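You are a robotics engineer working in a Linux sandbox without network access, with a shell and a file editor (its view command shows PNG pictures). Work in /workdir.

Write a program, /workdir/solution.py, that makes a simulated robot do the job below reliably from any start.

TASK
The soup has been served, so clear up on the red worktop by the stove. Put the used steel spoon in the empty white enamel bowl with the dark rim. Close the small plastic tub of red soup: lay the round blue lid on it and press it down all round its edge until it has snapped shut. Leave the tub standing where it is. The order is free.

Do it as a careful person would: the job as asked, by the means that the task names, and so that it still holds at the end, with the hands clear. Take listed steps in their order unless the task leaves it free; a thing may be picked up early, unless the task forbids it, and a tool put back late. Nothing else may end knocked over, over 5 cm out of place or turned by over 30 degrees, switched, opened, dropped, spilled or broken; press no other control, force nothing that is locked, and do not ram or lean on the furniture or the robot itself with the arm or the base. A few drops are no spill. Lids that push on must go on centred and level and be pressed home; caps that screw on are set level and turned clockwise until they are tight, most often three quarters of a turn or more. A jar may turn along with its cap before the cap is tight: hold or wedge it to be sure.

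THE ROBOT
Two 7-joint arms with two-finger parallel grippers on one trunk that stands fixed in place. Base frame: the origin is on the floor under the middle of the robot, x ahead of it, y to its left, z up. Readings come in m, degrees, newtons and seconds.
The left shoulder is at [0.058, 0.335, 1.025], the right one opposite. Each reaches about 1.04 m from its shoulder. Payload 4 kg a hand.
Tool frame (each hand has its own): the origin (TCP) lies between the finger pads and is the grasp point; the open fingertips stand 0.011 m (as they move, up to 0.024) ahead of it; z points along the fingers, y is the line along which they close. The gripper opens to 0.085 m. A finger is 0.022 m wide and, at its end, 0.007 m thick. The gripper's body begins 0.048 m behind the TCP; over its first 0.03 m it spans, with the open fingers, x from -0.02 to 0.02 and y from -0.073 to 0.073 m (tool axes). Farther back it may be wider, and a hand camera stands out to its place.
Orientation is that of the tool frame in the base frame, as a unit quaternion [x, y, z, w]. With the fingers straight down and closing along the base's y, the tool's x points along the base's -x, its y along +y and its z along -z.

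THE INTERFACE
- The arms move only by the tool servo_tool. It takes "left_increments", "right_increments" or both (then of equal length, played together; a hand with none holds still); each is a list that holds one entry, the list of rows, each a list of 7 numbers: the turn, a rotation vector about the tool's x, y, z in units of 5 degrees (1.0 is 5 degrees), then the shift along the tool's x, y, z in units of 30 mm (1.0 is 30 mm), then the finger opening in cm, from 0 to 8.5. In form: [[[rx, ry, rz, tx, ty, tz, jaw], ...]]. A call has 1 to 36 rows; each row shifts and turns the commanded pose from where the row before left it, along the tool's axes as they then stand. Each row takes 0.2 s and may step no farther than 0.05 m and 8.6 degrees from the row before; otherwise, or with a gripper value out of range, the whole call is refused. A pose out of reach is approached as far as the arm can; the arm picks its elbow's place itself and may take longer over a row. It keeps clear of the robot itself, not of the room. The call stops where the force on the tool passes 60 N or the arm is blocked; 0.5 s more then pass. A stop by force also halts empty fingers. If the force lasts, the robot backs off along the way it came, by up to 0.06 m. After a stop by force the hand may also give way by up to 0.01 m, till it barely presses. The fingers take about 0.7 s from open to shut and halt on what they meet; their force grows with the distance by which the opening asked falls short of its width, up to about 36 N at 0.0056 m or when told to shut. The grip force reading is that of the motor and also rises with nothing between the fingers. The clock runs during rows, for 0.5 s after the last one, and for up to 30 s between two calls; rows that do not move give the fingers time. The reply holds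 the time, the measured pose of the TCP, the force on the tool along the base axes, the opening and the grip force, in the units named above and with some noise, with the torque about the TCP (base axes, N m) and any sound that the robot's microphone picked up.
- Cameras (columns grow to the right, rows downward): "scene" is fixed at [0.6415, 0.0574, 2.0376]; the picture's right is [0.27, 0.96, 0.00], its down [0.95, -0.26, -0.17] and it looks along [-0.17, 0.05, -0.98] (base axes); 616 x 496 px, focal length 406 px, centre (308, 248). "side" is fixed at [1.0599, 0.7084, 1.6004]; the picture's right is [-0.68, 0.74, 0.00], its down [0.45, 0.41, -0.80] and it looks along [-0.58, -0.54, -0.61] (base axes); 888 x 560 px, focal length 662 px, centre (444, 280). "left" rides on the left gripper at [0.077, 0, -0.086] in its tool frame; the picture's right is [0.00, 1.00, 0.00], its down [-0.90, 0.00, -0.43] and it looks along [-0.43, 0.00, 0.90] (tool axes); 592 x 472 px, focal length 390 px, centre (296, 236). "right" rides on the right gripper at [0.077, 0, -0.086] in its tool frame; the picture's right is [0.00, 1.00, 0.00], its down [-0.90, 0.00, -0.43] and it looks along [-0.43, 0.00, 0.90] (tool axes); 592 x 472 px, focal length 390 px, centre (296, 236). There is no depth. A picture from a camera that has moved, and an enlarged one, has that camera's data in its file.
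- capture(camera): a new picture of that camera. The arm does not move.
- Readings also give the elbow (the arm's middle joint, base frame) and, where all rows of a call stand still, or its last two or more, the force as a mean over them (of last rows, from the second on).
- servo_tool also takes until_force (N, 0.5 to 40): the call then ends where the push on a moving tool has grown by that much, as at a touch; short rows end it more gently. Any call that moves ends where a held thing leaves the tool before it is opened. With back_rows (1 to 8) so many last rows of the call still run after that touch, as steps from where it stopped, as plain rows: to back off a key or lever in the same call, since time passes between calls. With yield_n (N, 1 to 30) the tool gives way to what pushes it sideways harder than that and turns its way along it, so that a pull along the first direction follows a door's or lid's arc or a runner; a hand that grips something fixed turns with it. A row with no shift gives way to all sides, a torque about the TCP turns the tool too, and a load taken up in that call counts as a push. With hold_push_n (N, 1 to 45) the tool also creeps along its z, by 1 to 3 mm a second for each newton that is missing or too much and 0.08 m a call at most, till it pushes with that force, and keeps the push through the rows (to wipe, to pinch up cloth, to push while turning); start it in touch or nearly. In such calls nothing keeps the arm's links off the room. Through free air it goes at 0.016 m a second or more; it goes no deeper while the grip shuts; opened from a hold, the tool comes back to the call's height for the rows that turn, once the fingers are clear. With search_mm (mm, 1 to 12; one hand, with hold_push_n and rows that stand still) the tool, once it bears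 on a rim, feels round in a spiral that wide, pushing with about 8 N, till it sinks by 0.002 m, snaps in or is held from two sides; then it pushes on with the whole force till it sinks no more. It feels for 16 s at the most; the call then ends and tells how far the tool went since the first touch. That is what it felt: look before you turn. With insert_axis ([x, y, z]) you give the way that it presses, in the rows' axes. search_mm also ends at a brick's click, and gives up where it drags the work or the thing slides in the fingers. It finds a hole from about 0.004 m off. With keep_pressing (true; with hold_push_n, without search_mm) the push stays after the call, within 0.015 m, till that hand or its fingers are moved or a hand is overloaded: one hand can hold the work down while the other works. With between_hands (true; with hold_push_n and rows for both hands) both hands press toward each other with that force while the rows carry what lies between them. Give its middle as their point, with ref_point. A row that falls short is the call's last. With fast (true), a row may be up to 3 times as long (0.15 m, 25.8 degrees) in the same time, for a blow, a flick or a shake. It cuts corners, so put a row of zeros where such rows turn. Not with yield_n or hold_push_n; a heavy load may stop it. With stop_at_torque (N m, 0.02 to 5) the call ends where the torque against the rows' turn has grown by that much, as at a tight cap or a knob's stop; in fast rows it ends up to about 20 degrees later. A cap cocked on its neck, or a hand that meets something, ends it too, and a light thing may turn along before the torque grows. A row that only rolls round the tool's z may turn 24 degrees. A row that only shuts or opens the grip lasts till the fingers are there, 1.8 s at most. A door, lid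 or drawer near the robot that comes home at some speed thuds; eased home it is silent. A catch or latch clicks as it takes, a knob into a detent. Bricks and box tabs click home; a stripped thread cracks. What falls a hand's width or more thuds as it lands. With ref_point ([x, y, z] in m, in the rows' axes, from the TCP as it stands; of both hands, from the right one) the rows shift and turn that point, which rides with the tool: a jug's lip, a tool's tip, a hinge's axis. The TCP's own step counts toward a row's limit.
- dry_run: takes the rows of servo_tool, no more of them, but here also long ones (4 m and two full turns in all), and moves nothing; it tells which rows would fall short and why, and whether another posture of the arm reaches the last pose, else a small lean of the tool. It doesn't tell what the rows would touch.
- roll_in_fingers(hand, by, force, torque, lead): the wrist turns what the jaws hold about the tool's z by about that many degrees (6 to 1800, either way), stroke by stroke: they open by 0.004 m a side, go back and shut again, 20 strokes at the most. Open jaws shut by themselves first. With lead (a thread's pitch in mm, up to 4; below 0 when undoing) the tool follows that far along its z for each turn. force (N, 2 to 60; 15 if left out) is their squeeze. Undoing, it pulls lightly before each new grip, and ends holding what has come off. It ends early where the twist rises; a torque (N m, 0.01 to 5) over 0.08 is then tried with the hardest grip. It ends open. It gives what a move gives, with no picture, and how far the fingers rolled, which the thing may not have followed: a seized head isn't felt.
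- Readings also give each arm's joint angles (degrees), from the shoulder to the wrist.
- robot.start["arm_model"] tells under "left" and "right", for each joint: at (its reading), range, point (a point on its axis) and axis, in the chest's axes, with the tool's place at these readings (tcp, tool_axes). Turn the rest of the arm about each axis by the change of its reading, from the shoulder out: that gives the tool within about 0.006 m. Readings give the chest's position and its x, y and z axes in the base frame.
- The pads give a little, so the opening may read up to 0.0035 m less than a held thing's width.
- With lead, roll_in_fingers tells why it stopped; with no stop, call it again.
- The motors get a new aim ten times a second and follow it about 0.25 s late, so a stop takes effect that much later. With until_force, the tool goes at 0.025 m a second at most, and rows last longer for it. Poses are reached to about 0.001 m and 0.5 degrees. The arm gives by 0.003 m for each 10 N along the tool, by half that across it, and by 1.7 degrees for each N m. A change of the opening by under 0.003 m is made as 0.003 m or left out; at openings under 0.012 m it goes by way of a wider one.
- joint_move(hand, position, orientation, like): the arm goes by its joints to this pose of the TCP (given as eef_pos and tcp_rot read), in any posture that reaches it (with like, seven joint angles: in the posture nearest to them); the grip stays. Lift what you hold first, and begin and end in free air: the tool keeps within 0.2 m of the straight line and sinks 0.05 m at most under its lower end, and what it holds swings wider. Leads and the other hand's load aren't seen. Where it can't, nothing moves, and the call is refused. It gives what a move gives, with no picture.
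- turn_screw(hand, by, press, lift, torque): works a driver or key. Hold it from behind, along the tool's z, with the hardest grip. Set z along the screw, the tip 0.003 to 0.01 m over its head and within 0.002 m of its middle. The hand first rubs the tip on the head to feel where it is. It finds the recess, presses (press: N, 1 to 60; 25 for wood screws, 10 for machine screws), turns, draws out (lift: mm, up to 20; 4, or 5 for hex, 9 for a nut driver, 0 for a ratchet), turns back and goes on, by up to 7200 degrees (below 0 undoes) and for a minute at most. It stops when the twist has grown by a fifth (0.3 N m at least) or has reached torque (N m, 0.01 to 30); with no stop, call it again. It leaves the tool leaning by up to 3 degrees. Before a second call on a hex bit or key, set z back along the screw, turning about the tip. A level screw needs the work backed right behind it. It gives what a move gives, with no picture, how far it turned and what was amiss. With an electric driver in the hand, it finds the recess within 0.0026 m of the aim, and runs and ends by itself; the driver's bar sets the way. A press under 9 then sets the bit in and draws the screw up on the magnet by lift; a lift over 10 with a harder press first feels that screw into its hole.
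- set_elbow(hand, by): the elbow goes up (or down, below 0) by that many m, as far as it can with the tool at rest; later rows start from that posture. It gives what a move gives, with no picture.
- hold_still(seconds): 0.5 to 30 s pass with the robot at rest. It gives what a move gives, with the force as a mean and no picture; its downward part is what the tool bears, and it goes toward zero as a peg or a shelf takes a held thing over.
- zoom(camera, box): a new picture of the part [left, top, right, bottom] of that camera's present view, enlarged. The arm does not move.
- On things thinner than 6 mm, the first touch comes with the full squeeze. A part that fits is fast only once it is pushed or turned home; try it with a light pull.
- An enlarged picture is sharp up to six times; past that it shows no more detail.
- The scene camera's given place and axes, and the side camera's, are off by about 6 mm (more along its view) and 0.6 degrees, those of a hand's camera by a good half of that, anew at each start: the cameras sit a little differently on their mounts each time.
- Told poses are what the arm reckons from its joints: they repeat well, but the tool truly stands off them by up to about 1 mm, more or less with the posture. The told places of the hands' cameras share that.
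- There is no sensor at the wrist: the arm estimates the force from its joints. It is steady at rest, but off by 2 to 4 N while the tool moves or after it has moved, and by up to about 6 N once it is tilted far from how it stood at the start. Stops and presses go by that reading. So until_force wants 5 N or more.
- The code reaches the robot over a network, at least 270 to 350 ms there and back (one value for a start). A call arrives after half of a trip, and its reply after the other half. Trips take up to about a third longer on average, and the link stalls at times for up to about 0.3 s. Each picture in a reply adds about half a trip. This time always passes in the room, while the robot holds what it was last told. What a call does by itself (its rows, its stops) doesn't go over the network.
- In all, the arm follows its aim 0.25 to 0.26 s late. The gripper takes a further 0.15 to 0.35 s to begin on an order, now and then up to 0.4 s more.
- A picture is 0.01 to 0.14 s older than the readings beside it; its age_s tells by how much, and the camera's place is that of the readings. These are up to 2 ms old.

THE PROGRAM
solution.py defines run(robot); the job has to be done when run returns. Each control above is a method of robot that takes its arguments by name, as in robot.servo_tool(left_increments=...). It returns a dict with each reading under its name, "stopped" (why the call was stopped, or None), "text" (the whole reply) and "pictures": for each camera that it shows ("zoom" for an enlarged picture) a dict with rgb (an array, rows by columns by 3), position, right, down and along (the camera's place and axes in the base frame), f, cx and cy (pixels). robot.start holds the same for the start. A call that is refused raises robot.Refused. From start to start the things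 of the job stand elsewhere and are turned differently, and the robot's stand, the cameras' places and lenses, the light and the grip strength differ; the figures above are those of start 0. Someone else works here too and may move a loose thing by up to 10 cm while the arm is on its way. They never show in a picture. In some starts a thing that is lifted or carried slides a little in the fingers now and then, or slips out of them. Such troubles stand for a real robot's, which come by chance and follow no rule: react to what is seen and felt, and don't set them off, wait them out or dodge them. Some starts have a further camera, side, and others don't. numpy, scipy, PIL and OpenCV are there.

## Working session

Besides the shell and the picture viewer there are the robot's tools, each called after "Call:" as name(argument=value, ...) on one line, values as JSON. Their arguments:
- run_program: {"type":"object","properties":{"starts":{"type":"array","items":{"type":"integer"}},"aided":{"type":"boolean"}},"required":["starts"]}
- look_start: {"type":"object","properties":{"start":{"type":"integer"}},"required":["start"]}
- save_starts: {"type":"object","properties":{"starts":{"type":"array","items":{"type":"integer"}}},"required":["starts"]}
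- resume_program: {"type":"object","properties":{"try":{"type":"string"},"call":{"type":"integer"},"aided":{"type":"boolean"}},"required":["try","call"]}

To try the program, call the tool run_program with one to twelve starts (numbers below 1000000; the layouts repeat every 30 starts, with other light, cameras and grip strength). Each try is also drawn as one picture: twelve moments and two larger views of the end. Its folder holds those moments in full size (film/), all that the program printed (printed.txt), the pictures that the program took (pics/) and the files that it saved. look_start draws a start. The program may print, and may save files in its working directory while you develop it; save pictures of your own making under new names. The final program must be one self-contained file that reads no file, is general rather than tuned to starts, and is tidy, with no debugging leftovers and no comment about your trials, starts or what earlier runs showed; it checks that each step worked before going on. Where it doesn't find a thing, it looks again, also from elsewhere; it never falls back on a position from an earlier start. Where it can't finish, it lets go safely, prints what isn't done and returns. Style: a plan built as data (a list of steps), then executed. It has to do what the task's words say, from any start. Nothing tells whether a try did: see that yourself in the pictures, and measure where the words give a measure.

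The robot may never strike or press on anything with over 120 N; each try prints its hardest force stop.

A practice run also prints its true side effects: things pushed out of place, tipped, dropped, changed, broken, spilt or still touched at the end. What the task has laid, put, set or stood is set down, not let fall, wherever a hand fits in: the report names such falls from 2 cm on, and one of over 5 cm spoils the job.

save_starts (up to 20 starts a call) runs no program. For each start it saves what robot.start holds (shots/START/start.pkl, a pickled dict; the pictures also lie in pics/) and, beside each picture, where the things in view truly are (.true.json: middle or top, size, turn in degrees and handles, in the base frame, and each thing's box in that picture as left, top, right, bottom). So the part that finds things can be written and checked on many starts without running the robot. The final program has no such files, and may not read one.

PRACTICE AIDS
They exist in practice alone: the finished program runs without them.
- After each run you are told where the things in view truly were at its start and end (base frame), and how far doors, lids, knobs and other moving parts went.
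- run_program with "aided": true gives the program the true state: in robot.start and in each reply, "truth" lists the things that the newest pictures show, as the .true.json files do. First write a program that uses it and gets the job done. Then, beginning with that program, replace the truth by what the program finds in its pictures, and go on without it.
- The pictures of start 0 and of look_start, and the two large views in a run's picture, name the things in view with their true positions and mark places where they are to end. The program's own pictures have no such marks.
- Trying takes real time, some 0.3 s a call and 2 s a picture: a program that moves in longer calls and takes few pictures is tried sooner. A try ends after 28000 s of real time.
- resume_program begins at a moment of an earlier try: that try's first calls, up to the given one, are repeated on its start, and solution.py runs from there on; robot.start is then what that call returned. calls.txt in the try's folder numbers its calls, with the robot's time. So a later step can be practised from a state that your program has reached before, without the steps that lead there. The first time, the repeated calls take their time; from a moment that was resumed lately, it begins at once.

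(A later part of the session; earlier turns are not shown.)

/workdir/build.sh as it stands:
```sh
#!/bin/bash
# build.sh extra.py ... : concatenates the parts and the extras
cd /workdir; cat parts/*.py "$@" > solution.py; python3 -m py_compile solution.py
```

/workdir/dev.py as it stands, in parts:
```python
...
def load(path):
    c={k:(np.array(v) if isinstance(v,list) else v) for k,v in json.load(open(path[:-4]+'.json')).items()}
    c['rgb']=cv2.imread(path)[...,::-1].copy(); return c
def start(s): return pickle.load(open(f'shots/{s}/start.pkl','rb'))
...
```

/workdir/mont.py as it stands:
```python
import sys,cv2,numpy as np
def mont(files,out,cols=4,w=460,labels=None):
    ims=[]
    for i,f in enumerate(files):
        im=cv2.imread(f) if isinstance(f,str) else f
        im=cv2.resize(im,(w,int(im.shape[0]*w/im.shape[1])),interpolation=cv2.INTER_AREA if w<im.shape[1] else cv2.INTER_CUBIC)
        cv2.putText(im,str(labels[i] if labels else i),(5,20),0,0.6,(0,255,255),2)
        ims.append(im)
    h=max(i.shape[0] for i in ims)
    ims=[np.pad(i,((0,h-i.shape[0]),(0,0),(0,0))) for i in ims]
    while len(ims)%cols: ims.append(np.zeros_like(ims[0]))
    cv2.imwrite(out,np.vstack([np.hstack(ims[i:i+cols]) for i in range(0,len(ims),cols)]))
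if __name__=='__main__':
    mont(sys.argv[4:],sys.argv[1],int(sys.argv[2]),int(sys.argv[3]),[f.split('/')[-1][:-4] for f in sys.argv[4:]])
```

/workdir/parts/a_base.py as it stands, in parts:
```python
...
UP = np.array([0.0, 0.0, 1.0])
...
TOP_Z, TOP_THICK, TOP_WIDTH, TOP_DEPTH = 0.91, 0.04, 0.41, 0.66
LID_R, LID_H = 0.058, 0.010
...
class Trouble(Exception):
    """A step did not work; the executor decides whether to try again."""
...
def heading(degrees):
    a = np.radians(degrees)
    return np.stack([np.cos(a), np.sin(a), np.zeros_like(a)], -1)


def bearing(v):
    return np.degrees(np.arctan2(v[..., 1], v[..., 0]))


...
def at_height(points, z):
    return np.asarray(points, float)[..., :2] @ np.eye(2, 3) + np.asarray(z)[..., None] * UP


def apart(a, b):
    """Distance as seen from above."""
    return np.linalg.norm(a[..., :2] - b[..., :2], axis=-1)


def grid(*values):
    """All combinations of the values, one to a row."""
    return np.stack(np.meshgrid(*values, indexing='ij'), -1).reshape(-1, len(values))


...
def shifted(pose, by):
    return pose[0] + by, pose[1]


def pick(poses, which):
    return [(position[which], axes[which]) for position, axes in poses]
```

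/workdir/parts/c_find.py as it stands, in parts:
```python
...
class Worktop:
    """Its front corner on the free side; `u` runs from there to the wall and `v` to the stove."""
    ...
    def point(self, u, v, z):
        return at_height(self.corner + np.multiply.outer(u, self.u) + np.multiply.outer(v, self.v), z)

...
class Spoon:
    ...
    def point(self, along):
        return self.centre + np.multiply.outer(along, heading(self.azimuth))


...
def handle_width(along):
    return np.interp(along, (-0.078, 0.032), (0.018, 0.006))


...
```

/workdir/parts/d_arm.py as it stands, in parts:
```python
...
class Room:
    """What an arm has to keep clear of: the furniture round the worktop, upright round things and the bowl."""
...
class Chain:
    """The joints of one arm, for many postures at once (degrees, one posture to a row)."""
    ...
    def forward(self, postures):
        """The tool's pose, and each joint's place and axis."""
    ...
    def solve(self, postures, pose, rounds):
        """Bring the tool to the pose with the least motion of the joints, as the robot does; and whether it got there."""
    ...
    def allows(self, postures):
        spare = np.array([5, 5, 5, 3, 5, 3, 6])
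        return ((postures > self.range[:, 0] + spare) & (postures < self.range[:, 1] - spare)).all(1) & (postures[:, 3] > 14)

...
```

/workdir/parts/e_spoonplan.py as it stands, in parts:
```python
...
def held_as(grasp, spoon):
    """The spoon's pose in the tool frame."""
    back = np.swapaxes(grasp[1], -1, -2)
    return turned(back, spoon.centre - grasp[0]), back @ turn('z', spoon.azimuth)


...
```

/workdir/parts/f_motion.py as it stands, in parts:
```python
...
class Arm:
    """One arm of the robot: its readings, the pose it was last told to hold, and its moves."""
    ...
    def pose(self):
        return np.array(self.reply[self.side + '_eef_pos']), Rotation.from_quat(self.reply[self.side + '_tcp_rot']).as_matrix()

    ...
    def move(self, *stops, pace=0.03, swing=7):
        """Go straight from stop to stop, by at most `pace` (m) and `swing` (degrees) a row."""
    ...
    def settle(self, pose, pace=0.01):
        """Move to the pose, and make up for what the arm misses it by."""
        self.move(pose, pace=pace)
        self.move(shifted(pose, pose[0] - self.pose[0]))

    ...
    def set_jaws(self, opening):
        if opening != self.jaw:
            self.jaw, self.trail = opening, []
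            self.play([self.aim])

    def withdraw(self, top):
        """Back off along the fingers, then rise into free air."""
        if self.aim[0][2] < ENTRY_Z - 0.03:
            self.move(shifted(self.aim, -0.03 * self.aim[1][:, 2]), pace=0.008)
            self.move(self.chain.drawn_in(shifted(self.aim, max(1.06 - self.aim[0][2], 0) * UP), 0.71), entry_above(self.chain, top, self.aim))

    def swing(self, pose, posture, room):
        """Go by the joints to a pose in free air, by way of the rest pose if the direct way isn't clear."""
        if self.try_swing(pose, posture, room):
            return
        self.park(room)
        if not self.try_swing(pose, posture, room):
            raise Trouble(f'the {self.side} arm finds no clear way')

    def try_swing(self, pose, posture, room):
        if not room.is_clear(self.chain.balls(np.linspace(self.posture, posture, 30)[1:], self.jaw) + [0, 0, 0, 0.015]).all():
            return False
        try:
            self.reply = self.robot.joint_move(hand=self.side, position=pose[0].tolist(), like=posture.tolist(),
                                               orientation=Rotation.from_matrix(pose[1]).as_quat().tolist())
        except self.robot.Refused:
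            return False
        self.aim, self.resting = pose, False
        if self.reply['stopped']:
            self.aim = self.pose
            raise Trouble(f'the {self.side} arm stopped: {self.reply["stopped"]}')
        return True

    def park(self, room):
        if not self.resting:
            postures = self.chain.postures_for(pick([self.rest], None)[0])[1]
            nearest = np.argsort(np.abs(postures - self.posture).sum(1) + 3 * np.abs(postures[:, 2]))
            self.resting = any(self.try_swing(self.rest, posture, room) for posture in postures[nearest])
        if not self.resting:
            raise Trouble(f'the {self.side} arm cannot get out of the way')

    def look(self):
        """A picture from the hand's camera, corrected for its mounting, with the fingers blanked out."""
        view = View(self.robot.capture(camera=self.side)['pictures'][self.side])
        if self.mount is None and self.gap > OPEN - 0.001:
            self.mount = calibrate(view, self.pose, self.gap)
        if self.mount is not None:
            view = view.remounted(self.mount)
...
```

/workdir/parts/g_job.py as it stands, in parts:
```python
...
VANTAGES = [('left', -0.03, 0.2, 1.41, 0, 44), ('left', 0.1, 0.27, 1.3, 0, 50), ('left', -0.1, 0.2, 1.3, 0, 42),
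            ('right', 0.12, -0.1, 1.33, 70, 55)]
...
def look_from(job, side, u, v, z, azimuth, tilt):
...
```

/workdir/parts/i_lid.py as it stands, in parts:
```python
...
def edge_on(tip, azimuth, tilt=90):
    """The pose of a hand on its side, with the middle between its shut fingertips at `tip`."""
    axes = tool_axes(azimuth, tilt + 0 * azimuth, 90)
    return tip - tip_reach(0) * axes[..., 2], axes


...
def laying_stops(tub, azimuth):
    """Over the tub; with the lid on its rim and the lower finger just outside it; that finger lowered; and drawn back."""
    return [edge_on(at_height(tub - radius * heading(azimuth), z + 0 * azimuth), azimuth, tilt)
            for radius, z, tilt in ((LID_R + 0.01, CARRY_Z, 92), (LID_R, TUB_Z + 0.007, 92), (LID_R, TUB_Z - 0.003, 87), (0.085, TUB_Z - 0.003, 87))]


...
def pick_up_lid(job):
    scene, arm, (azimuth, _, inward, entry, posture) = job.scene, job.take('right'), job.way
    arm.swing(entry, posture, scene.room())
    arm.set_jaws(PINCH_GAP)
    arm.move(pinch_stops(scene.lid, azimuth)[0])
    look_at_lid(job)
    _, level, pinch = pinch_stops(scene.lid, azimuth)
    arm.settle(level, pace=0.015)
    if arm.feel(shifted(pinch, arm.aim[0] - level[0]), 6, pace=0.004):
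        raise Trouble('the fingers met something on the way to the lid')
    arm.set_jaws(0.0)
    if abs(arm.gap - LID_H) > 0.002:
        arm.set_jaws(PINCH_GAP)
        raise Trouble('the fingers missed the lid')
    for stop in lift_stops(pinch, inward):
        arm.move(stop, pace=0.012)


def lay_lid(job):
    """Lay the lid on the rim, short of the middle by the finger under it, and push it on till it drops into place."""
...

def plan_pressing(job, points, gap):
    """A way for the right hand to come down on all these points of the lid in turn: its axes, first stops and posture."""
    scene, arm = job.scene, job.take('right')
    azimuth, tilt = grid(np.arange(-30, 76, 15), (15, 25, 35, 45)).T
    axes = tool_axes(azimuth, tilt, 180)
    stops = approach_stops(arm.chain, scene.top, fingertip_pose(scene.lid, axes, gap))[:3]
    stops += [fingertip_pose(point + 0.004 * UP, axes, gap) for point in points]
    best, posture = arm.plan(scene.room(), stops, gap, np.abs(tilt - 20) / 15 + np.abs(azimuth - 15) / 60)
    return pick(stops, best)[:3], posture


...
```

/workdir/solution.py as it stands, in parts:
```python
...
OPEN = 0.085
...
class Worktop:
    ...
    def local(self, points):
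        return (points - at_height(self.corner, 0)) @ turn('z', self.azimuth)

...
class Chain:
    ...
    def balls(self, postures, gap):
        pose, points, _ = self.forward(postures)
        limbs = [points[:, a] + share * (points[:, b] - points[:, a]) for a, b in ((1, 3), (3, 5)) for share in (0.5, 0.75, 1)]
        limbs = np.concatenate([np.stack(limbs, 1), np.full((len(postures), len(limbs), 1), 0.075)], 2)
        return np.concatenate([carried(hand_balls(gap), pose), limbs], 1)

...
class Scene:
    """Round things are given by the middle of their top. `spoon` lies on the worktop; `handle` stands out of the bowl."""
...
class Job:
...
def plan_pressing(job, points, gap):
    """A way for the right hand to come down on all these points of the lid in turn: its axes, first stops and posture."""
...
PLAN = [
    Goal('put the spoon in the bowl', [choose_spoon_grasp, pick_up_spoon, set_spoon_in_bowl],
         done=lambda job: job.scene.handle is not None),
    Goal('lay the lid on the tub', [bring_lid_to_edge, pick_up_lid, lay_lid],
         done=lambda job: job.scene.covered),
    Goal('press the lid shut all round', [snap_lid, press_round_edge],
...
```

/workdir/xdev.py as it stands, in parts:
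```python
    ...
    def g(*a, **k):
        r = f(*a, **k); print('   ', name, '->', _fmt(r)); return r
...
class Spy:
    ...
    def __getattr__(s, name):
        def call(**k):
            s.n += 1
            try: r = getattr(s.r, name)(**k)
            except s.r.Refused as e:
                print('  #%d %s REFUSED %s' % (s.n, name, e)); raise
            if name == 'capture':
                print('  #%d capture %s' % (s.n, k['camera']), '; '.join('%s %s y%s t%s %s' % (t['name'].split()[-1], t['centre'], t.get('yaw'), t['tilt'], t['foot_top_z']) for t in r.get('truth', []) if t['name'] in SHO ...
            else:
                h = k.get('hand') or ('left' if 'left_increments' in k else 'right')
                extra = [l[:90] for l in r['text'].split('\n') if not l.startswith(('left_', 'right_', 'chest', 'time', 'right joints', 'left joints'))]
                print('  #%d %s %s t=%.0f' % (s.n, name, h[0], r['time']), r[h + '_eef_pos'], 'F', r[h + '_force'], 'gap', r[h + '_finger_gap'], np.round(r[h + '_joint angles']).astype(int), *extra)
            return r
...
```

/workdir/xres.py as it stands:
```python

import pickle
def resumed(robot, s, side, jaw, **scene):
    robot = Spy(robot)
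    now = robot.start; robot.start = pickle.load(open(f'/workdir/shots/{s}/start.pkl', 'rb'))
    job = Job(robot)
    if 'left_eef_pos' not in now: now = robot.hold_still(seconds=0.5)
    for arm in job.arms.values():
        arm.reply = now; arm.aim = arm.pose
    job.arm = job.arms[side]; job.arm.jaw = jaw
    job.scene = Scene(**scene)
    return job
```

```bash
cd /workdir; cat > x5.py <<'E'
SHOW = ('soup tub', 'soup tub lid')
def run(robot):
    job = resumed(robot, 3, 'right', 0.014, top=Worktop(np.array([0.4673, -0.0512, 0.91]), -44.9), tub=np.array([0.759, -0.191, 0.98]))
    arm = job.arm; ahead = heading(60.08)
    for k in range(8):
        arm.move(shifted(arm.aim, -0.003 * ahead), pace=0.002)
        arm.look()
E
./build.sh xdev.py xres.py x5.py; cat runs/026_start3/calls.txt | tail -16 | tr '\n' ';'
```

```text
54 130.2 s servo_tool;55 133.9 s servo_tool;56 134.3 s capture;57 135.7 s servo_tool;58 136.9 s servo_tool;59 137.4 s capture;60 140.0 s servo_tool;61 140.3 s capture;62 142.1 s servo_tool;63 142.5 s capture;64 144.3 s servo_tool;65 144.7 s capture;66 147.8 s servo_tool;67 148.1 s capture;68 149.6 s servo_tool;69 150.0 s capture;
```

Call:
resume_program(try="026_start3", call=64, aided=true)

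```text
start 3: the program ran to its end; ended at 160 s after 16 calls; force stops 0; side effects: none; picture: runs/027_start3/film.png
truly, at the start (base frame, m): spoon middle [0.603, 0.026, 0.914], turned 38.0 degrees; enamel bowl middle [0.841, -0.03, 0.953], turned 46.0 degrees; soup tub middle [0.757, -0.193, 0.945], turned 17.0 degrees; soup tub lid middle [0.636, -0.099, 0.915], turned -135.0 degrees
truly, at the end (base frame, m): spoon middle [0.864, -0.05, 0.966], turned 134.0 degrees; enamel bowl middle [0.841, -0.03, 0.953], turned 46.0 degrees; soup tub middle [0.757, -0.193, 0.945], turned 17.0 degrees; soup tub lid middle [0.753, -0.203, 0.983], turned -134.0 degrees; sugar shaker middle [0.88, -0.35, 0.977], turned -135.0 degrees; shaker cap middle [0.88, -0.35, 1.04], turned -135.0 degrees; spoon rest middle [0.986, -0.244, 0.922], turned -135.0 degrees; stove-side top drawer middle [0.761, -0.05, 0.768], slid to 0.0 (shut 0.0, open 0.41)
truly, parts that move: stove-side top drawer slides from 0 (shut) to 410 (open) mm: 0 at the start, 0 to 0 on the way, 0 at the end; stove-side second drawer slides from 0 (shut) to 410 (open) mm: 0 at the start, 0 to 0 on the way, 0 at the end
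  #1 servo_tool r t=146 [0.7193, -0.2564, 1.003] F [-2.8, 1.3, 1.7] gap 0.0144 [ -15   54   10   87  -99   87 -130]
  #2 capture right tub [0.757, -0.193, 0.945] y17.0 t0 [0.91, 0.98]; lid [0.755, -0.196, 0.992] y-137.0 t7 [0.978, 1.007]
  #3 servo_tool r t=148 [0.7175, -0.2584, 1.0028] F [-2.3, 0.7, 1.9] gap 0.0144 [ -16   54   10   87  -98   87 -130]
  #4 capture right tub [0.757, -0.193, 0.945] y17.0 t0 [0.91, 0.98]; lid [0.755, -0.196, 0.992] y-137.0 t7 [0.978, 1.007]
  #5 servo_tool r t=150 [0.7165, -0.2613, 1.0029] F [-2.9, 1.3, 2.6] gap 0.0144 [ -16   54   10   87  -98   87 -130]
  #6 capture right tub [0.757, -0.193, 0.945] y17.0 t0 [0.91, 0.98]; lid [0.755, -0.197, 0.992] y-136.0 t7 [0.978, 1.006]
  #7 servo_tool r t=152 [0.7146, -0.2644, 1.0026] F [-2.5, 1.3, 2.4] gap 0.0144 [ -16   54   10   87  -98   87 -130]
  #8 capture right tub [0.757, -0.193, 0.945] y17.0 t0 [0.91, 0.98]; lid [0.754, -0.198, 0.992] y-136.0 t7 [0.978, 1.006]
  #9 servo_tool r t=154 [0.7138, -0.2672, 1.0026] F [-3.4, 1.7, 2.5] gap 0.0144 [ -16   54   10   87  -98   88 -130]
  #10 capture right tub [0.757, -0.193, 0.945] y17.0 t0 [0.91, 0.98]; lid [0.753, -0.2, 0.992] y-136.0 t7 [0.978, 1.005]
  #11 servo_tool r t=156 [0.712, -0.2693, 1.0035] F [-1.8, 1.1, 2.0] gap 0.0144 [ -17   54   10   87  -98   88 -130]
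  #12 capture right tub [0.757, -0.193, 0.945] y17.0 t0 [0.91, 0.98]; lid [0.752, -0.202, 0.991] y-136.0 t8 [0.976, 1.007]
  #13 servo_tool r t=157 [0.7112, -0.2722, 1.0034] F [-2.3, 1.0, 2.0] gap 0.0144 [ -17   54   10   87  -97   88 -130]
  #14 capture right tub [0.757, -0.193, 0.945] y17.0 t0 [0.91, 0.98]; lid [0.753, -0.203, 0.983] y-134.0 t6 [0.97, 0.996]
  #15 servo_tool r t=159 [0.7091, -0.2742, 1.003] F [-2.4, 1.1, 2.6] gap 0.0144 [ -17   54   10   87  -97   88 -130]
  #16 capture right tub [0.757, -0.193, 0.945] y17.0 t0 [0.91, 0.98]; lid [0.753, -0.203, 0.983] y-134.0 t6 [0.97, 0.996]
```

```bash
cd /workdir; cat > x5.py <<'E'
SHOW = ('soup tub', 'soup tub lid')
RISE, SIDE, END = 0.006, 0.0, 0.056
def run(robot):
    job = resumed(robot, 3, 'right', 0.0, top=Worktop(np.array([0.4673, -0.0512, 0.91]), -44.9), tub=np.array([0.7557, -0.1932, 0.98]))
    arm = job.arm; az = 60.08; ahead = heading(az); tub = job.scene.tub + SIDE * heading(az + 90)
    arm.settle(edge_on(at_height(tub - 0.082 * ahead, 0.977), az, 87))
    a = arm.aim
    for share in (0.5, 0.8, 0.9, 1.0):
        arm.move(shifted(a, share * ((0.082 - END) * ahead + RISE * UP)), pace=0.002)
        arm.look()
    arm.move(shifted(arm.aim, -0.01 * ahead), pace=0.002)
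    arm.look()
E
./build.sh xdev.py xres.py x5.py
```

```text
(no output)
```

Call:
resume_program(try="024_start3", call=65, aided=true)

```text
start 3: the program ran to its end; ended at 163 s after 12 calls; force stops 0; side effects: none; picture: runs/028_start3/film.png
truly, at the start (base frame, m): spoon middle [0.603, 0.026, 0.914], turned 38.0 degrees; enamel bowl middle [0.841, -0.03, 0.953], turned 46.0 degrees; soup tub middle [0.757, -0.193, 0.945], turned 17.0 degrees; soup tub lid middle [0.636, -0.099, 0.915], turned -135.0 degrees
truly, at the end (base frame, m): spoon middle [0.864, -0.05, 0.966], turned 134.0 degrees; enamel bowl middle [0.841, -0.03, 0.953], turned 46.0 degrees; soup tub middle [0.757, -0.193, 0.945], turned 17.0 degrees; soup tub lid middle [0.758, -0.193, 0.98], turned -137.0 degrees; sugar shaker middle [0.88, -0.35, 0.977], turned -135.0 degrees; shaker cap middle [0.88, -0.35, 1.04], turned -135.0 degrees; spoon rest middle [0.986, -0.244, 0.922], turned -135.0 degrees; stove-side top drawer middle [0.761, -0.05, 0.768], slid to 0.0 (shut 0.0, open 0.41); stove-side second drawer middle [0.76, -0.049, 0.602], slid to 0.0 (shut 0.0, open 0.41)
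truly, parts that move: stove-side top drawer slides from 0 (shut) to 410 (open) mm: 0 at the start, 0 to 0 on the way, 0 at the end; stove-side second drawer slides from 0 (shut) to 410 (open) mm: 0 at the start, 0 to 0 on the way, 0 at the end
  #1 servo_tool r t=150 [0.7025, -0.2847, 0.9787] F [-2.0, 1.1, 2.6] gap 0.0 [ -19   58   10   88  -98   91 -126]
  #2 servo_tool r t=151 [0.7029, -0.2858, 0.9778] F [-2.0, 1.0, 2.9] gap 0.0 [ -19   58   10   87  -98   91 -126]
  #3 servo_tool r t=154 [0.7091, -0.2742, 0.9813] F [-3.3, 1.7, 2.5] gap 0.0 [ -18   58    9   87  -99   90 -126]
  #4 capture right tub [0.757, -0.193, 0.945] y17.0 t0 [0.91, 0.98]; lid [0.75, -0.203, 0.983] y-137.0 t6 [0.97, 0.996]
  #5 servo_tool r t=156 [0.7132, -0.2677, 0.9823] F [-3.3, 0.0, 2.9] gap 0.0 [ -17   58   10   87 -100   90 -127]
  #6 capture right tub [0.757, -0.193, 0.945] y17.0 t0 [0.91, 0.98]; lid [0.755, -0.197, 0.982] y-137.0 t4 [0.971, 0.993]
  #7 servo_tool r t=158 [0.7142, -0.2652, 0.9835] F [-2.5, 0.3, 1.8] gap 0.0 [ -16   57   10   87 -100   90 -127]
  #8 capture right tub [0.757, -0.193, 0.945] y17.0 t0 [0.91, 0.98]; lid [0.757, -0.193, 0.98] y-137.0 t0 [0.975, 0.985]
  #9 servo_tool r t=160 [0.7154, -0.2635, 0.9837] F [-3.6, 1.2, 2.4] gap 0.0 [ -16   58   10   87 -100   90 -127]
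  #10 capture right tub [0.757, -0.193, 0.945] y17.0 t0 [0.91, 0.98]; lid [0.758, -0.193, 0.98] y-137.0 t0 [0.975, 0.985]
  #11 servo_tool r t=162 [0.7108, -0.2723, 0.9838] F [-2.4, 2.5, 1.9] gap 0.0 [ -17   57   10   87  -99   90 -127]
  #12 capture right tub [0.757, -0.193, 0.945] y17.0 t0 [0.91, 0.98]; lid [0.758, -0.193, 0.98] y-137.0 t0 [0.975, 0.985]
```

```bash
cd /workdir; export OMP_NUM_THREADS=1 OPENBLAS_NUM_THREADS=1; ./build.sh; cat > t_sw.py <<'E'
from solution import *
import dev
np.set_printoptions(suppress=True, precision=3, linewidth=200)
s0=dev.start(3)
class R: start=s0
job=Job(R)
job.scene=Scene(Worktop(np.array([0.4673,-0.0512,0.91]),-44.9),np.array([0.8447,-0.0308,0.994]),np.array([0.7603,-0.1888,0.98]),np.array([0.7574,-0.1907,0.9863]),None,np.array([0.923,-0.1014,1.0166]))
arm=job.arms['right']; arm.reply=dict(s0); arm.reply['right_joint angles']=[14,-23,34,95,6,85,21]
job.arms['left'].resting=True
stops,posture=plan_pressing(job,[job.scene.lid+0.005*UP],OPEN)
print(stops[0][0],posture)
B=arm.chain.balls(np.linspace(arm.posture,posture,30),OPEN)
room=job.scene.room()
L=room.top.local(B[...,:3])
for i,(lo,hi) in enumerate(room.boxes):
    d=np.linalg.norm(L-np.clip(L,lo,hi),axis=-1)-B[...,3]
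    k=np.unravel_index(d.argmin(),d.shape); print(i,d.min(),k,B[k],L[k])
print(B.shape)
E
python3 t_sw.py; cat t_plan2.py | head -60; python3 -c "
import pickle; L=pickle.load(open('tmp/layouts.pkl','rb')); print(type(L), L[0])"
```

```text
[ 0.705 -0.138  1.16 ] [  9.703  20.399 -11.112  77.51   10.411  37.786  -9.165]
0 0.23662379351849083 (np.int64(29), np.int64(0)) [ 0.717 -0.183  1.151  0.004] [0.269 0.083 1.151]
1 0.34305440669143944 (np.int64(29), np.int64(11)) [ 0.693 -0.094  1.151  0.004] [0.19  0.129 1.151]
2 0.3402747283221564 (np.int64(29), np.int64(14)) [ 0.702 -0.091  1.161  0.004] [0.195 0.138 1.161]
3 0.41759378476416587 (np.int64(29), np.int64(11)) [ 0.693 -0.094  1.151  0.004] [0.19  0.129 1.151]
4 -0.02307016308836808 (np.int64(22), np.int64(30)) [ 0.629 -0.238  1.323  0.031] [ 0.247 -0.018  1.323]
5 0.3409561949980098 (np.int64(29), np.int64(30)) [ 0.687 -0.143  1.289  0.031] [0.22  0.09  1.289]
6 0.30145027620305903 (np.int64(18), np.int64(3)) [ 0.603 -0.361  1.216  0.004] [ 0.315 -0.123  1.216]
7 0.159425619930223 (np.int64(27), np.int64(0)) [ 0.699 -0.217  1.163  0.004] [0.282 0.046 1.163]
(30, 37, 4)
import sys
exec(''.join(open(f'parts/{p}.py').read() for p in('a_base','b_view','c_find','d_arm','e_spoonplan')))
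import dev,time,pickle
L=pickle.load(open('tmp/layouts.pkl','rb'))
for s in map(int,sys.argv[1:]):
    d=dev.start(s); l=L[s]; top=Worktop(l['corner'],-45.)
    room=Room(top,[(l['lid'],LID),(l['tub'],TUB)],l['bowl'])
    pl=spoon_placings(l['bowl'],l['tub'],top)
    for uv in((0.05,0.24),):
      for h in('left','right'):
        ch=Chain(d['arm_model'][h],np.array(d['chest position']),np.array(d['chest axes'])); o=''
        for yaw in range(-180,180,30):
            r=plan_spoon(ch,room,Spoon(top.point(*uv,TOP_Z),yaw),pl)
            o+=' %4d:%s'%(yaw,'%.1f'%r[0] if r else '---')
        print(s,uv,h[0],o,flush=True)
<class 'dict'> {'corner': array([ 0.49753684, -0.01809395,  0.91      ]), 'lid': array([ 0.59661354, -0.03878105,  0.92      ]), 'tub': array([ 0.765, -0.14 ,  0.98 ]), 'bowl': array([0.849, 0.031, 0.994]), 'spoon': (array([0.765, 0.171, 0.91 ]), 73.0)}
```

```bash
cd /workdir; python3 - <<'E'
p='parts/f_motion.py'; s=open(p).read()
a=s.index("    def swing(self"); b=s.index("    def park(self")
s=s[:a]+'''    def swing(self, pose, posture, room):
        """Go by the joints to a pose in free air, by way of the rest pose if there is no other clear way."""
        if self.try_swing(pose, posture, room):
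            return
        self.park(room)
        if not self.try_swing(pose, posture, room):
            raise Trouble(f'the {self.side} arm finds no clear way')

    def try_swing(self, pose, posture, room):
        """Go there directly, or else with the arm folded somewhat on the way; tells whether it could."""
        if self.is_clear([self.posture, posture], room) and self.joint_move(pose, posture):
            return True
        for fold, share in grid((15, 30), (0.5, 0.8, 0.2)):
            via = self.posture + share * (posture - self.posture) + [0, -fold, 0, fold, 0, 0, 0]
            if self.chain.allows(via[None]) and self.is_clear([self.posture, via, posture], room):
                if self.joint_move(pick([self.chain.forward(via[None])[0]], 0)[0], via) and self.joint_move(pose, posture):
                    return True
        return False

    def is_clear(self, postures, room):
        path = np.concatenate([np.linspace(a, b, 30)[1:] for a, b in zip(postures, postures[1:])])
        return room.is_clear(self.chain.balls(path, self.jaw) + [0, 0, 0, 0.015]).all()

    def joint_move(self, pose, posture):
        try:
            self.reply = self.robot.joint_move(hand=self.side, position=pose[0].tolist(), like=posture.tolist(),
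                                               orientation=Rotation.from_matrix(pose[1]).as_quat().tolist())
        except self.robot.Refused:
            return False
        self.aim, self.resting = pose, False
        if self.reply['stopped']:
            self.aim = self.pose
            raise Trouble(f'the {self.side} arm stopped: {self.reply["stopped"]}')
        return True

'''+s[b:]
open(p,'w').write(s)

p='parts/i_lid.py'; s=open(p).read()
a=s.index("    arm.set_jaws(0.0)\n    arm.look()\n    back = laying"); b=s.index("def plan_pressing")
s=s[:a]+'''    arm.set_jaws(0.0)
    arm.look()
    back = shifted(laying_stops(tub, azimuth)[-1], drift)
    arm.move(shifted(back, (0.085 - LID_R + 0.002) * ahead + 0.006 * UP), pace=0.0015)
    arm.look()
    arm.withdraw(scene.top)


'''+s[b:]
open(p,'w').write(s)
E
./build.sh xdev.py
```

```text
(no output)
```

Call:
run_program(starts=[3], aided=true)

```text
start 3: the program ran to its end; ended at 274 s after 121 calls; force stops 0; side effects: none; picture: runs/029_start3/film.png
truly, at the start (base frame, m): spoon middle [0.603, 0.026, 0.914], turned 38.0 degrees; enamel bowl middle [0.841, -0.03, 0.953], turned 46.0 degrees; soup tub middle [0.757, -0.193, 0.945], turned 17.0 degrees; soup tub lid middle [0.636, -0.099, 0.915], turned -135.0 degrees
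truly, at the end (base frame, m): spoon middle [0.88, -0.067, 0.978], turned 135.0 degrees; enamel bowl middle [0.841, -0.03, 0.953], turned 46.0 degrees; soup tub middle [0.758, -0.193, 0.945], turned 17.0 degrees
truly, parts that move: stove-side top drawer slides from 0 (shut) to 410 (open) mm: 0 at the start, 0 to 0 on the way, 0 at the end; stove-side second drawer slides from 0 (shut) to 410 (open) mm: 0 at the start, 0 to 0 on the way, 0 at the end; front right burner knob turns from 0 (shut) to 170 (open) degrees: 0 at the start, 0 to 0 on the way, 0 at the end
7 [0.5381, 0.1607, 1.1844] F [-1.0, -1.0, 4.6] gap 0.085 [-18   4 -23  92 -30  54  52]
  #114 capture left spoon [0.88, -0.067, 0.978] y135.0 t49 [0.908, 1.049]; bowl [0.841, -0.03, 0.953] y46.0 t0 [0.91, 0.995]; tub [0.758, -0.193, 0.945] y17.0 t0 [0.91, 0.98]
    fit_worktop -> (Worktop(corner=array([ 0.4672, -0.0512,  0.91  ]), azimuth=np.float64(-44.92496447140161)), 1.000)
    find_tub_under -> [ 0.7588 -0.191   0.98  ]
Now: press the lid shut all round.
  #115 joint_move l t=261 [0.2992, 0.4793, 1.2004] F [-0.4, -0.8, 1.7] gap 0.085 [-46 -15   2  94 -14  87  47]
That did not work: the right arm finds no clear way.
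  #116 joint_move l t=265 [0.5903, 0.1092, 1.2945] F [-0.9, -0.2, 3.0] gap 0.085 [ -3  12 -18  64 -19  67  33]
  #117 capture left spoon [0.88, -0.067, 0.978] y135.0 t49 [0.908, 1.049]; bowl [0.841, -0.03, 0.953] y46.0 t0 [0.91, 0.995]; tub [0.758, -0.193, 0.945] y17.0 t0 [0.91, 0.98]
    fit_worktop -> (Worktop(corner=array([ 0.4678, -0.0508,  0.91  ]), azimuth=np.float64(-44.932990460575404)), 0.981)
    find_bowl -> [ 0.8449 -0.0304  0.994 ]
    fit_spoon -> (Spoon(centre=array([ 1.0477, -0.1943,  0.91  ]), azimuth=np.float64(142.64829339325254)), 0.300)
    handle score 0.88173586
    find_handle -> [ 0.9188 -0.1018  1.0201]
    fit_tilted_lid -> ([ 0.7595 -0.1921  0.9841], [-0.0001 -0.0181  0.9998], 1.000)
    find_lid -> [ 0.7595 -0.1921  0.9841]
    find_tub_under -> None
    find_tub -> None
  #118 joint_move l t=269 [0.7408, 0.0587, 1.1852] F [-2.3, -1.5, 4.5] gap 0.085 [ -1  32 -24  60 -15  46  37]
  #119 capture left spoon [0.88, -0.067, 0.978] y135.0 t49 [0.908, 1.049]; bowl [0.841, -0.03, 0.953] y46.0 t0 [0.91, 0.995]; tub [0.758, -0.193, 0.945] y17.0 t0 [0.91, 0.98]; lid [0.757, -0.192, 0.98] y-138.0 t0 [0.975, 0.985]
    fit_worktop -> (Worktop(corner=array([ 0.4678, -0.0508,  0.91  ]), azimuth=np.float64(-44.9532098090065)), 0.381)
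    find_tub_under -> None
    find_tub -> None
  #120 joint_move l t=273 [0.5388, 0.1605, 1.1844] F [-1.8, -0.1, 3.2] gap 0.085 [-17   4 -22  92 -30  54  52]
  #121 capture left spoon [0.88, -0.067, 0.978] y135.0 t49 [0.908, 1.049]; bowl [0.841, -0.03, 0.953] y46.0 t0 [0.91, 0.995]; tub [0.758, -0.193, 0.945] y17.0 t0 [0.91, 0.98]
    fit_worktop -> (Worktop(corner=array([ 0.4675, -0.051 ,  0.91  ]), azimuth=np.float64(-45.01565634181644)), 0.972)
    find_tub_under -> [ 0.7588 -0.1911  0.98  ]
Done: put the spoon in the bowl.
Done: lay the lid on the tub.
NOT DONE: press the lid shut all round.
```

```bash
cd /workdir; cat > t_sim.py <<'E'
"""Planning-only simulation: kinematic robot, true scene instead of vision."""
import sys, time, pickle, copy, io, contextlib
exec(''.join(open(f).read() for f in sorted(__import__('glob').glob('parts/*.py'))))
import dev
np.set_printoptions(suppress=True, precision=3, linewidth=200)
L = pickle.load(open('tmp/layouts.pkl', 'rb'))
calibrate = lambda *a: None
class Fake:
    class Refused(Exception): pass
    def __init__(s, n):
        s.start = dev.start(n); s.r = {k: v for k, v in s.start.items() if k.startswith(('left_', 'right_'))}
        s.ch = {h: Chain(s.start['arm_model'][h], np.array(s.start['chest position']), np.array(s.start['chest axes'])) for h in ('left', 'right')}
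        s.aim = {h: (np.array(s.r[h + '_eef_pos']), Rotation.from_quat(s.r[h + '_tcp_rot']).as_matrix()) for h in s.ch}
        s.width = 0; s.n = 0; s.jm = 0
    def reply(s, h, q, pose):
        s.n += 1; s.aim[h] = pose
        s.r.update({h + '_joint angles': q, h + '_eef_pos': pose[0], h + '_tcp_rot': Rotation.from_matrix(pose[1]).as_quat()})
        return dict(s.r, stopped=None, text='heard: snap' if s.snap else '')
    snap = False
    def servo_tool(s, left_increments=None, right_increments=None, **o):
        h = 'left' if left_increments else 'right'; p, R = s.aim[h]; q = np.array(s.r[h + '_joint angles'])
        for row in (left_increments or right_increments)[0]:
            assert np.linalg.norm(row[:3]) * 5 <= 8.6 and np.linalg.norm(row[3:6]) * 0.03 <= 0.05 and 0 <= row[6] <= 8.5, row
            p = p + R @ np.array(row[3:6]) * 0.03; R = R @ Rotation.from_rotvec(np.radians(5 * np.array(row[:3]))).as_matrix()
            qq, ok = s.ch[h].solve(q[None], (p[None], R[None]), 4); q = qq[0]
            rng = s.ch[h].range
            if not ok[0] or (q < rng[:, 0]).any() or (q > rng[:, 1]).any(): print('!! unreachable', h, p, q, ok)
            room = Room(W.top, [], None, 0.45)
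            if p[2] > 0.95 and not room.is_clear(s.ch[h].balls(q[None], row[6] / 100) - [0, 0, 0, 0.005])[0]: print('!! collision', h, p, q)
        s.r[h + '_finger_gap'] = max(row[6] / 100, s.width)
        return s.reply(h, q, (p, R))
    def joint_move(s, hand, position, like, orientation):
        pose = np.array(position), Rotation.from_quat(orientation).as_matrix(); s.jm += 1
        q = s.ch[hand].solve(np.array([like]), (pose[0][None], pose[1][None]), 5)[0][0]
        return s.reply(hand, q, pose)
    def capture(s, **k): return None
exec(open('t_sim_hooks.py').read())
def displace(W, name, rng):
    for _ in range(1000):
        d = rng.uniform(0.04, 0.1) * heading(rng.uniform(0, 360))
        sp = Spoon(W.spoon.centre + d * (name == 'spoon'), W.spoon.azimuth + (name == 'spoon') * rng.uniform(-25, 25))
        P = {k: getattr(W, k) + d * (name == k) for k in ('lid', 'tub', 'bowl')}; Rr = dict(lid=0.058, tub=0.055, bowl=0.076)
        pts = sp.point(np.linspace(-0.09, 0.09, 10)); l = W.top.local(pts)
        ok = l[:, :2].min() > 0.01 and l[:, 1].max() < 0.39 and l[:, 0].max() < 0.42
        for k in P:
            l = W.top.local(P[k]); ok &= apart(pts, P[k]).min() > Rr[k] + 0.022
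            if k == name: ok &= l[:2].min() > Rr[k] * 0.8 and l[1] < 0.41 - Rr[k] and l[0] < 0.45 - Rr[k]
            for j in P: ok &= j == k or apart(P[j], P[k]) > Rr[j] + Rr[k] + 0.01
        if ok:
            W.spoon = sp
            for k in P: setattr(W, k, P[k])
            return
def one(n, moved, seed):
    global W, ROBOT
    l = L[n]; W = Scene(Worktop(l['corner'], -45.), l['bowl'], l['tub'], l['lid'], Spoon(*l['spoon']))
    if moved != 'none': displace(W, moved, np.random.default_rng(seed * 100 + n))
    if ONLY == 'lid': W.spoon, W.handle = None, W.bowl + [0.08, -0.07, 0.03]
    desc = 'spoon %s %s lid %s tub %s bowl %s' % (W.spoon and W.top.local(W.spoon.centre)[:2], W.spoon and round(W.spoon.azimuth), *(W.top.local(x)[:2] for x in (W.lid, W.tub, W.bowl)))
    ROBOT = Fake(n); out = io.StringIO(); t = time.time(); NOTES.clear()
    with contextlib.redirect_stdout(out): run(ROBOT)
    lines = [x for x in out.getvalue().splitlines() if not x.startswith(('Now', 'Done', '  ', 'LAY', 'SEAT'))]
    print(n, moved, seed, '%.0fs' % (time.time() - t), 'jm', ROBOT.jm, *NOTES, ('\n   ' + desc + '\n   ' + '\n   '.join(list(dict.fromkeys(x[:110] for x in lines))[:5])) if lines else '', flush=True)
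if __name__ == '__main__':
    ONLY, moved, seed = sys.argv[1], sys.argv[2], int(sys.argv[3])
    if ONLY == 'spoon': del PLAN[1:]
    for n in (list(map(int, sys.argv[4:])) or range(30)): one(n, moved, seed)
E
cat > t_sim_hooks.py <<'E'
NOTES = []
Arm.look = lambda self: None
locate_worktop = lambda job: W.top
def survey(job):
    job.scene.top = W.top
    look_from(job, *VANTAGES[0]); job.scene = copy.deepcopy(W)
look_at_spoon = lambda job: job.scene.spoon
def look_at_lid(job, most=0): W.lid = job.scene.lid
TOUCH = {}
def touch_down(arm, pose, press):
    arm.move(pose); TOUCH['pose'] = pose
_withdraw = Arm.withdraw
def withdraw(self, top): TOUCH['end'] = self.aim; _withdraw(self, top)
Arm.withdraw = withdraw
def after(name):
    def deco(g):
        f = globals()[name]
        def h(job, *a): return g(f, job, *a)
        globals()[name] = h
        for goal in PLAN: goal.steps[:] = [h if s is f else s for s in goal.steps]
    return deco
@after('drag_spoon')
def _(f, job):
    f(job); held = held_as(TOUCH['pose'], W.spoon); p, R = TOUCH['end']
    W.spoon = Spoon(at_height(p + R @ held[0], TOP_Z), float(bearing((R @ held[1])[:, 0]))); NOTES.append('drag' + job.arm.side[0])
@after('pick_up_spoon')
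def _(f, job):
    ROBOT.width = handle_width(job.way[2]); f(job)
@after('set_spoon_in_bowl')
def _(f, job):
    held = held_as(TOUCH['pose'], W.spoon); f(job); ROBOT.width = 0; p, R = TOUCH['end']; A = R @ held[1]
    W.spoon, W.handle = None, p + R @ held[0] - 0.083 * A[:, 0]; NOTES.append('%s slope %.0f' % (job.arm.side[0], -np.degrees(np.arcsin(A[2, 0]))))
@after('slide_lid')
def _(f, job): f(job); NOTES.append('slide(%.2f %.2f)' % tuple(W.top.local(W.lid)[:2]))
@after('pick_up_lid')
def _(f, job): ROBOT.width = 0.0097; f(job)
@after('lay_lid')
def _(f, job):
    global fit_tilted_lid, fit_round, find_tub_under
    fit_tilted_lid = lambda view, guess, *a, **k: (guess, UP, 1); fit_round = lambda view, image, shape, guess, *a: (guess, 1); find_tub_under = lambda *a: W.tub
    View0 = type('V', (), dict(pale=0)); Arm.look = lambda self: View0
    ROBOT.width = 0; f(job); W.lid = W.tub + 0.005 * UP; ROBOT.snap = True
E
export OMP_NUM_THREADS=1 OPENBLAS_NUM_THREADS=1; time python3 t_sim.py lid none 0 2>&1 | tail -120
```

```text
0 none 0 4s jm 20 slide(0.08 0.02) 
   spoon None None lid [0.085 0.055] tub [0.275 0.103] bowl [0.214 0.283]
   That did not work: the right arm finds no clear way.
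   NOT DONE: press the lid shut all round.
1 none 0 3s jm 12 slide(0.15 0.02) 
   spoon None None lid [0.161 0.09 ] tub [0.367 0.116] bowl [0.352 0.328]
   !! collision right [ 0.808 -0.207  1.01 ] [-18.313  48.983 -34.483  62.313  -8.805  41.061  51.766]
   !! collision right [ 0.808 -0.207  1.007] [-18.373  49.15  -34.533  62.599  -8.813  40.676  51.938]
   !! collision right [ 0.808 -0.207  1.004] [-18.433  49.32  -34.583  62.881  -8.819  40.293  52.109]
   !! collision right [ 0.808 -0.207  1.002] [-18.492  49.492 -34.633  63.157  -8.825  39.912  52.28 ]
   !! collision right [ 0.808 -0.207  0.999] [-18.549  49.667 -34.683  63.43   -8.83   39.533  52.451]
2 none 0 3s jm 11 slide(0.16 0.02) 
   spoon None None lid [0.158 0.086] tub [0.391 0.05 ] bowl [0.308 0.266]
   !! collision right [ 0.745 -0.325  1.013] [ -9.009  39.566   6.658  65.739 -39.171  60.815  73.851]
   !! collision right [ 0.745 -0.325  1.011] [ -9.03   39.644   6.604  65.963 -39.245  60.56   74.042]
   !! collision right [ 0.745 -0.325  1.009] [ -9.052  39.723   6.55   66.185 -39.32   60.306  74.233]
   !! collision right [ 0.745 -0.325  1.007] [ -9.074  39.804   6.495  66.404 -39.395  60.052  74.424]
   !! collision right [ 0.745 -0.325  1.005] [ -9.096  39.886   6.44   66.622 -39.471  59.8    74.615]
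3 none 0 5s jm 20 slide(0.15 0.02) 
   spoon None None lid [0.151 0.089] tub [0.303 0.108] bowl [0.247 0.283]
   That did not work: the right arm finds no clear way.
   NOT DONE: press the lid shut all round.
4 none 0 7s jm 13 slide(0.13 0.02) 
   spoon None None lid [0.132 0.086] tub [0.291 0.053] bowl [0.297 0.289]
   That did not work: the right arm cannot reach there.
   NOT DONE: lay the lid on the tub.
   NOT DONE: press the lid shut all round.
5 none 0 5s jm 11 slide(0.17 0.02) 
6 none 0 5s jm 20 slide(0.12 0.02) 
   spoon None None lid [0.128 0.088] tub [0.313 0.084] bowl [0.296 0.275]
   That did not work: the right arm finds no clear way.
   NOT DONE: press the lid shut all round.
7 none 0 5s jm 12 slide(0.13 0.02) 
8 none 0 4s jm 19 slide(0.15 0.02) 
   spoon None None lid [0.161 0.089] tub [0.367 0.15 ] bowl [0.312 0.325]
   That did not work: the right arm cannot reach there.
   NOT DONE: press the lid shut all round.
9 none 0 5s jm 20 slide(0.14 0.02) 
   spoon None None lid [0.147 0.088] tub [0.278 0.098] bowl [0.29  0.292]
   That did not work: the right arm finds no clear way.
   NOT DONE: press the lid shut all round.
10 none 0 5s jm 20 slide(0.17 0.02) 
   spoon None None lid [0.174 0.088] tub [0.342 0.089] bowl [0.311 0.292]
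   That did not work: the right arm finds no clear way.
   NOT DONE: press the lid shut all round.
11 none 0 5s jm 12 slide(0.12 0.02) 
12 none 0 4s jm 20 slide(0.17 0.02) 
   spoon None None lid [0.179 0.089] tub [0.312 0.085] bowl [0.329 0.324]
   That did not work: the right arm finds no clear way.
   NOT DONE: press the lid shut all round.
13 none 0 3s jm 20 slide(0.08 0.02) 
   spoon None None lid [0.082 0.05 ] tub [0.272 0.049] bowl [0.265 0.312]
   That did not work: the right arm finds no clear way.
   NOT DONE: press the lid shut all round.
14 none 0 4s jm 20 slide(0.08 0.02) 
   spoon None None lid [0.082 0.049] tub [0.233 0.077] bowl [0.266 0.271]
   That did not work: the right arm finds no clear way.
   NOT DONE: press the lid shut all round.
15 none 0 3s jm 12 slide(0.17 0.02) 
   spoon None None lid [0.18  0.089] tub [0.365 0.109] bowl [0.355 0.314]
   !! collision right [ 0.828 -0.276  1.002] [-15.577  44.968 -20.583  67.169 -18.608  33.01   47.992]
   !! collision right [ 0.828 -0.276  0.999] [-15.653  45.146 -20.703  67.432 -18.655  32.614  48.203]
   !! collision right [ 0.828 -0.276  0.996] [-15.728  45.328 -20.825  67.69  -18.702  32.221  48.414]
   !! collision right [ 0.828 -0.276  0.993] [-15.804  45.513 -20.947  67.943 -18.747  31.829  48.625]
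   !! collision right [ 0.828 -0.276  0.99 ] [-15.88   45.701 -21.07   68.192 -18.791  31.439  48.836]
16 none 0 4s jm 13 slide(0.14 0.02) 
   spoon None None lid [0.149 0.089] tub [0.344 0.17 ] bowl [0.297 0.322]
   That did not work: the right arm cannot reach there.
   NOT DONE: lay the lid on the tub.
   NOT DONE: press the lid shut all round.
17 none 0 5s jm 12 slide(0.13 0.02) 
   spoon None None lid [0.141 0.087] tub [0.291 0.104] bowl [0.293 0.323]
   That did not work: the right arm cannot reach there.
   NOT DONE: lay the lid on the tub.
   NOT DONE: press the lid shut all round.
18 none 0 3s jm 21 slide(0.07 0.02) 
   spoon None None lid [0.079 0.05 ] tub [0.254 0.058] bowl [0.238 0.28 ]
   That did not work: the right arm finds no clear way.
   NOT DONE: press the lid shut all round.
19 none 0 3s jm 12 slide(0.15 0.02) 
   spoon None None lid [0.199 0.09 ] tub [0.386 0.077] bowl [0.309 0.324]
   !! collision right [ 0.832 -0.24   1.013] [ -4.444  52.478  -3.663  40.397 -24.819  64.507  54.115]
   !! collision right [ 0.832 -0.24   1.011] [ -4.464  52.502  -3.703  40.711 -24.852  64.199  54.266]
   !! collision right [ 0.832 -0.24   1.009] [ -4.484  52.528  -3.743  41.021 -24.886  63.894  54.418]
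   !! collision right [ 0.832 -0.24   1.007] [ -4.504  52.556  -3.783  41.326 -24.92   63.59   54.568]
   !! collision right [ 0.832 -0.24   1.005] [ -4.525  52.586  -3.824  41.627 -24.954  63.289  54.719]
20 none 0 3s jm 20 slide(0.08 0.02) 
   spoon None None lid [0.083 0.053] tub [0.26  0.096] bowl [0.249 0.338]
   That did not work: the right arm finds no clear way.
   NOT DONE: press the lid shut all round.
21 none 0 3s jm 20 slide(0.14 0.02) 
   spoon None None lid [0.138 0.087] tub [0.281 0.151] bowl [0.289 0.322]
   That did not work: the right arm finds no clear way.
   NOT DONE: press the lid shut all round.
22 none 0 3s jm 12 slide(0.17 0.02) 
23 none 0 3s jm 21 slide(0.17 0.02) 
   spoon None None lid [0.18 0.09] tub [0.358 0.081] bowl [0.361 0.344]
   That did not work: the right arm finds no clear way.
   NOT DONE: press the lid shut all round.
24 none 0 3s jm 11 slide(0.12 0.02) 
25 none 0 3s jm 15 
   spoon None None lid [0.194 0.089] tub [0.366 0.115] bowl [0.342 0.322]
   That did not work: the right arm finds no clear way.
   NOT DONE: lay the lid on the tub.
   NOT DONE: press the lid shut all round.
26 none 0 3s jm 19 slide(0.11 0.02) 
   spoon None None lid [0.114 0.089] tub [0.324 0.155] bowl [0.263 0.324]
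   That did not work: the right arm cannot reach there.
   NOT DONE: press the lid shut all round.
27 none 0 3s jm 11 slide(0.15 0.02) 
28 none 0 3s jm 20 slide(0.08 0.02) 
   spoon None None lid [0.083 0.056] tub [0.24  0.068] bowl [0.233 0.291]
   That did not work: the right arm finds no clear way.
   NOT DONE: press the lid shut all round.
29 none 0 3s jm 21 slide(0.15 0.02) 
   spoon None None lid [0.194 0.087] tub [0.323 0.162] bowl [0.344 0.322]
   That did not work: the right arm finds no clear way.
   NOT DONE: press the lid shut all round.
real	1m57.573s
user	1m56.487s
sys	0m0.877s
```

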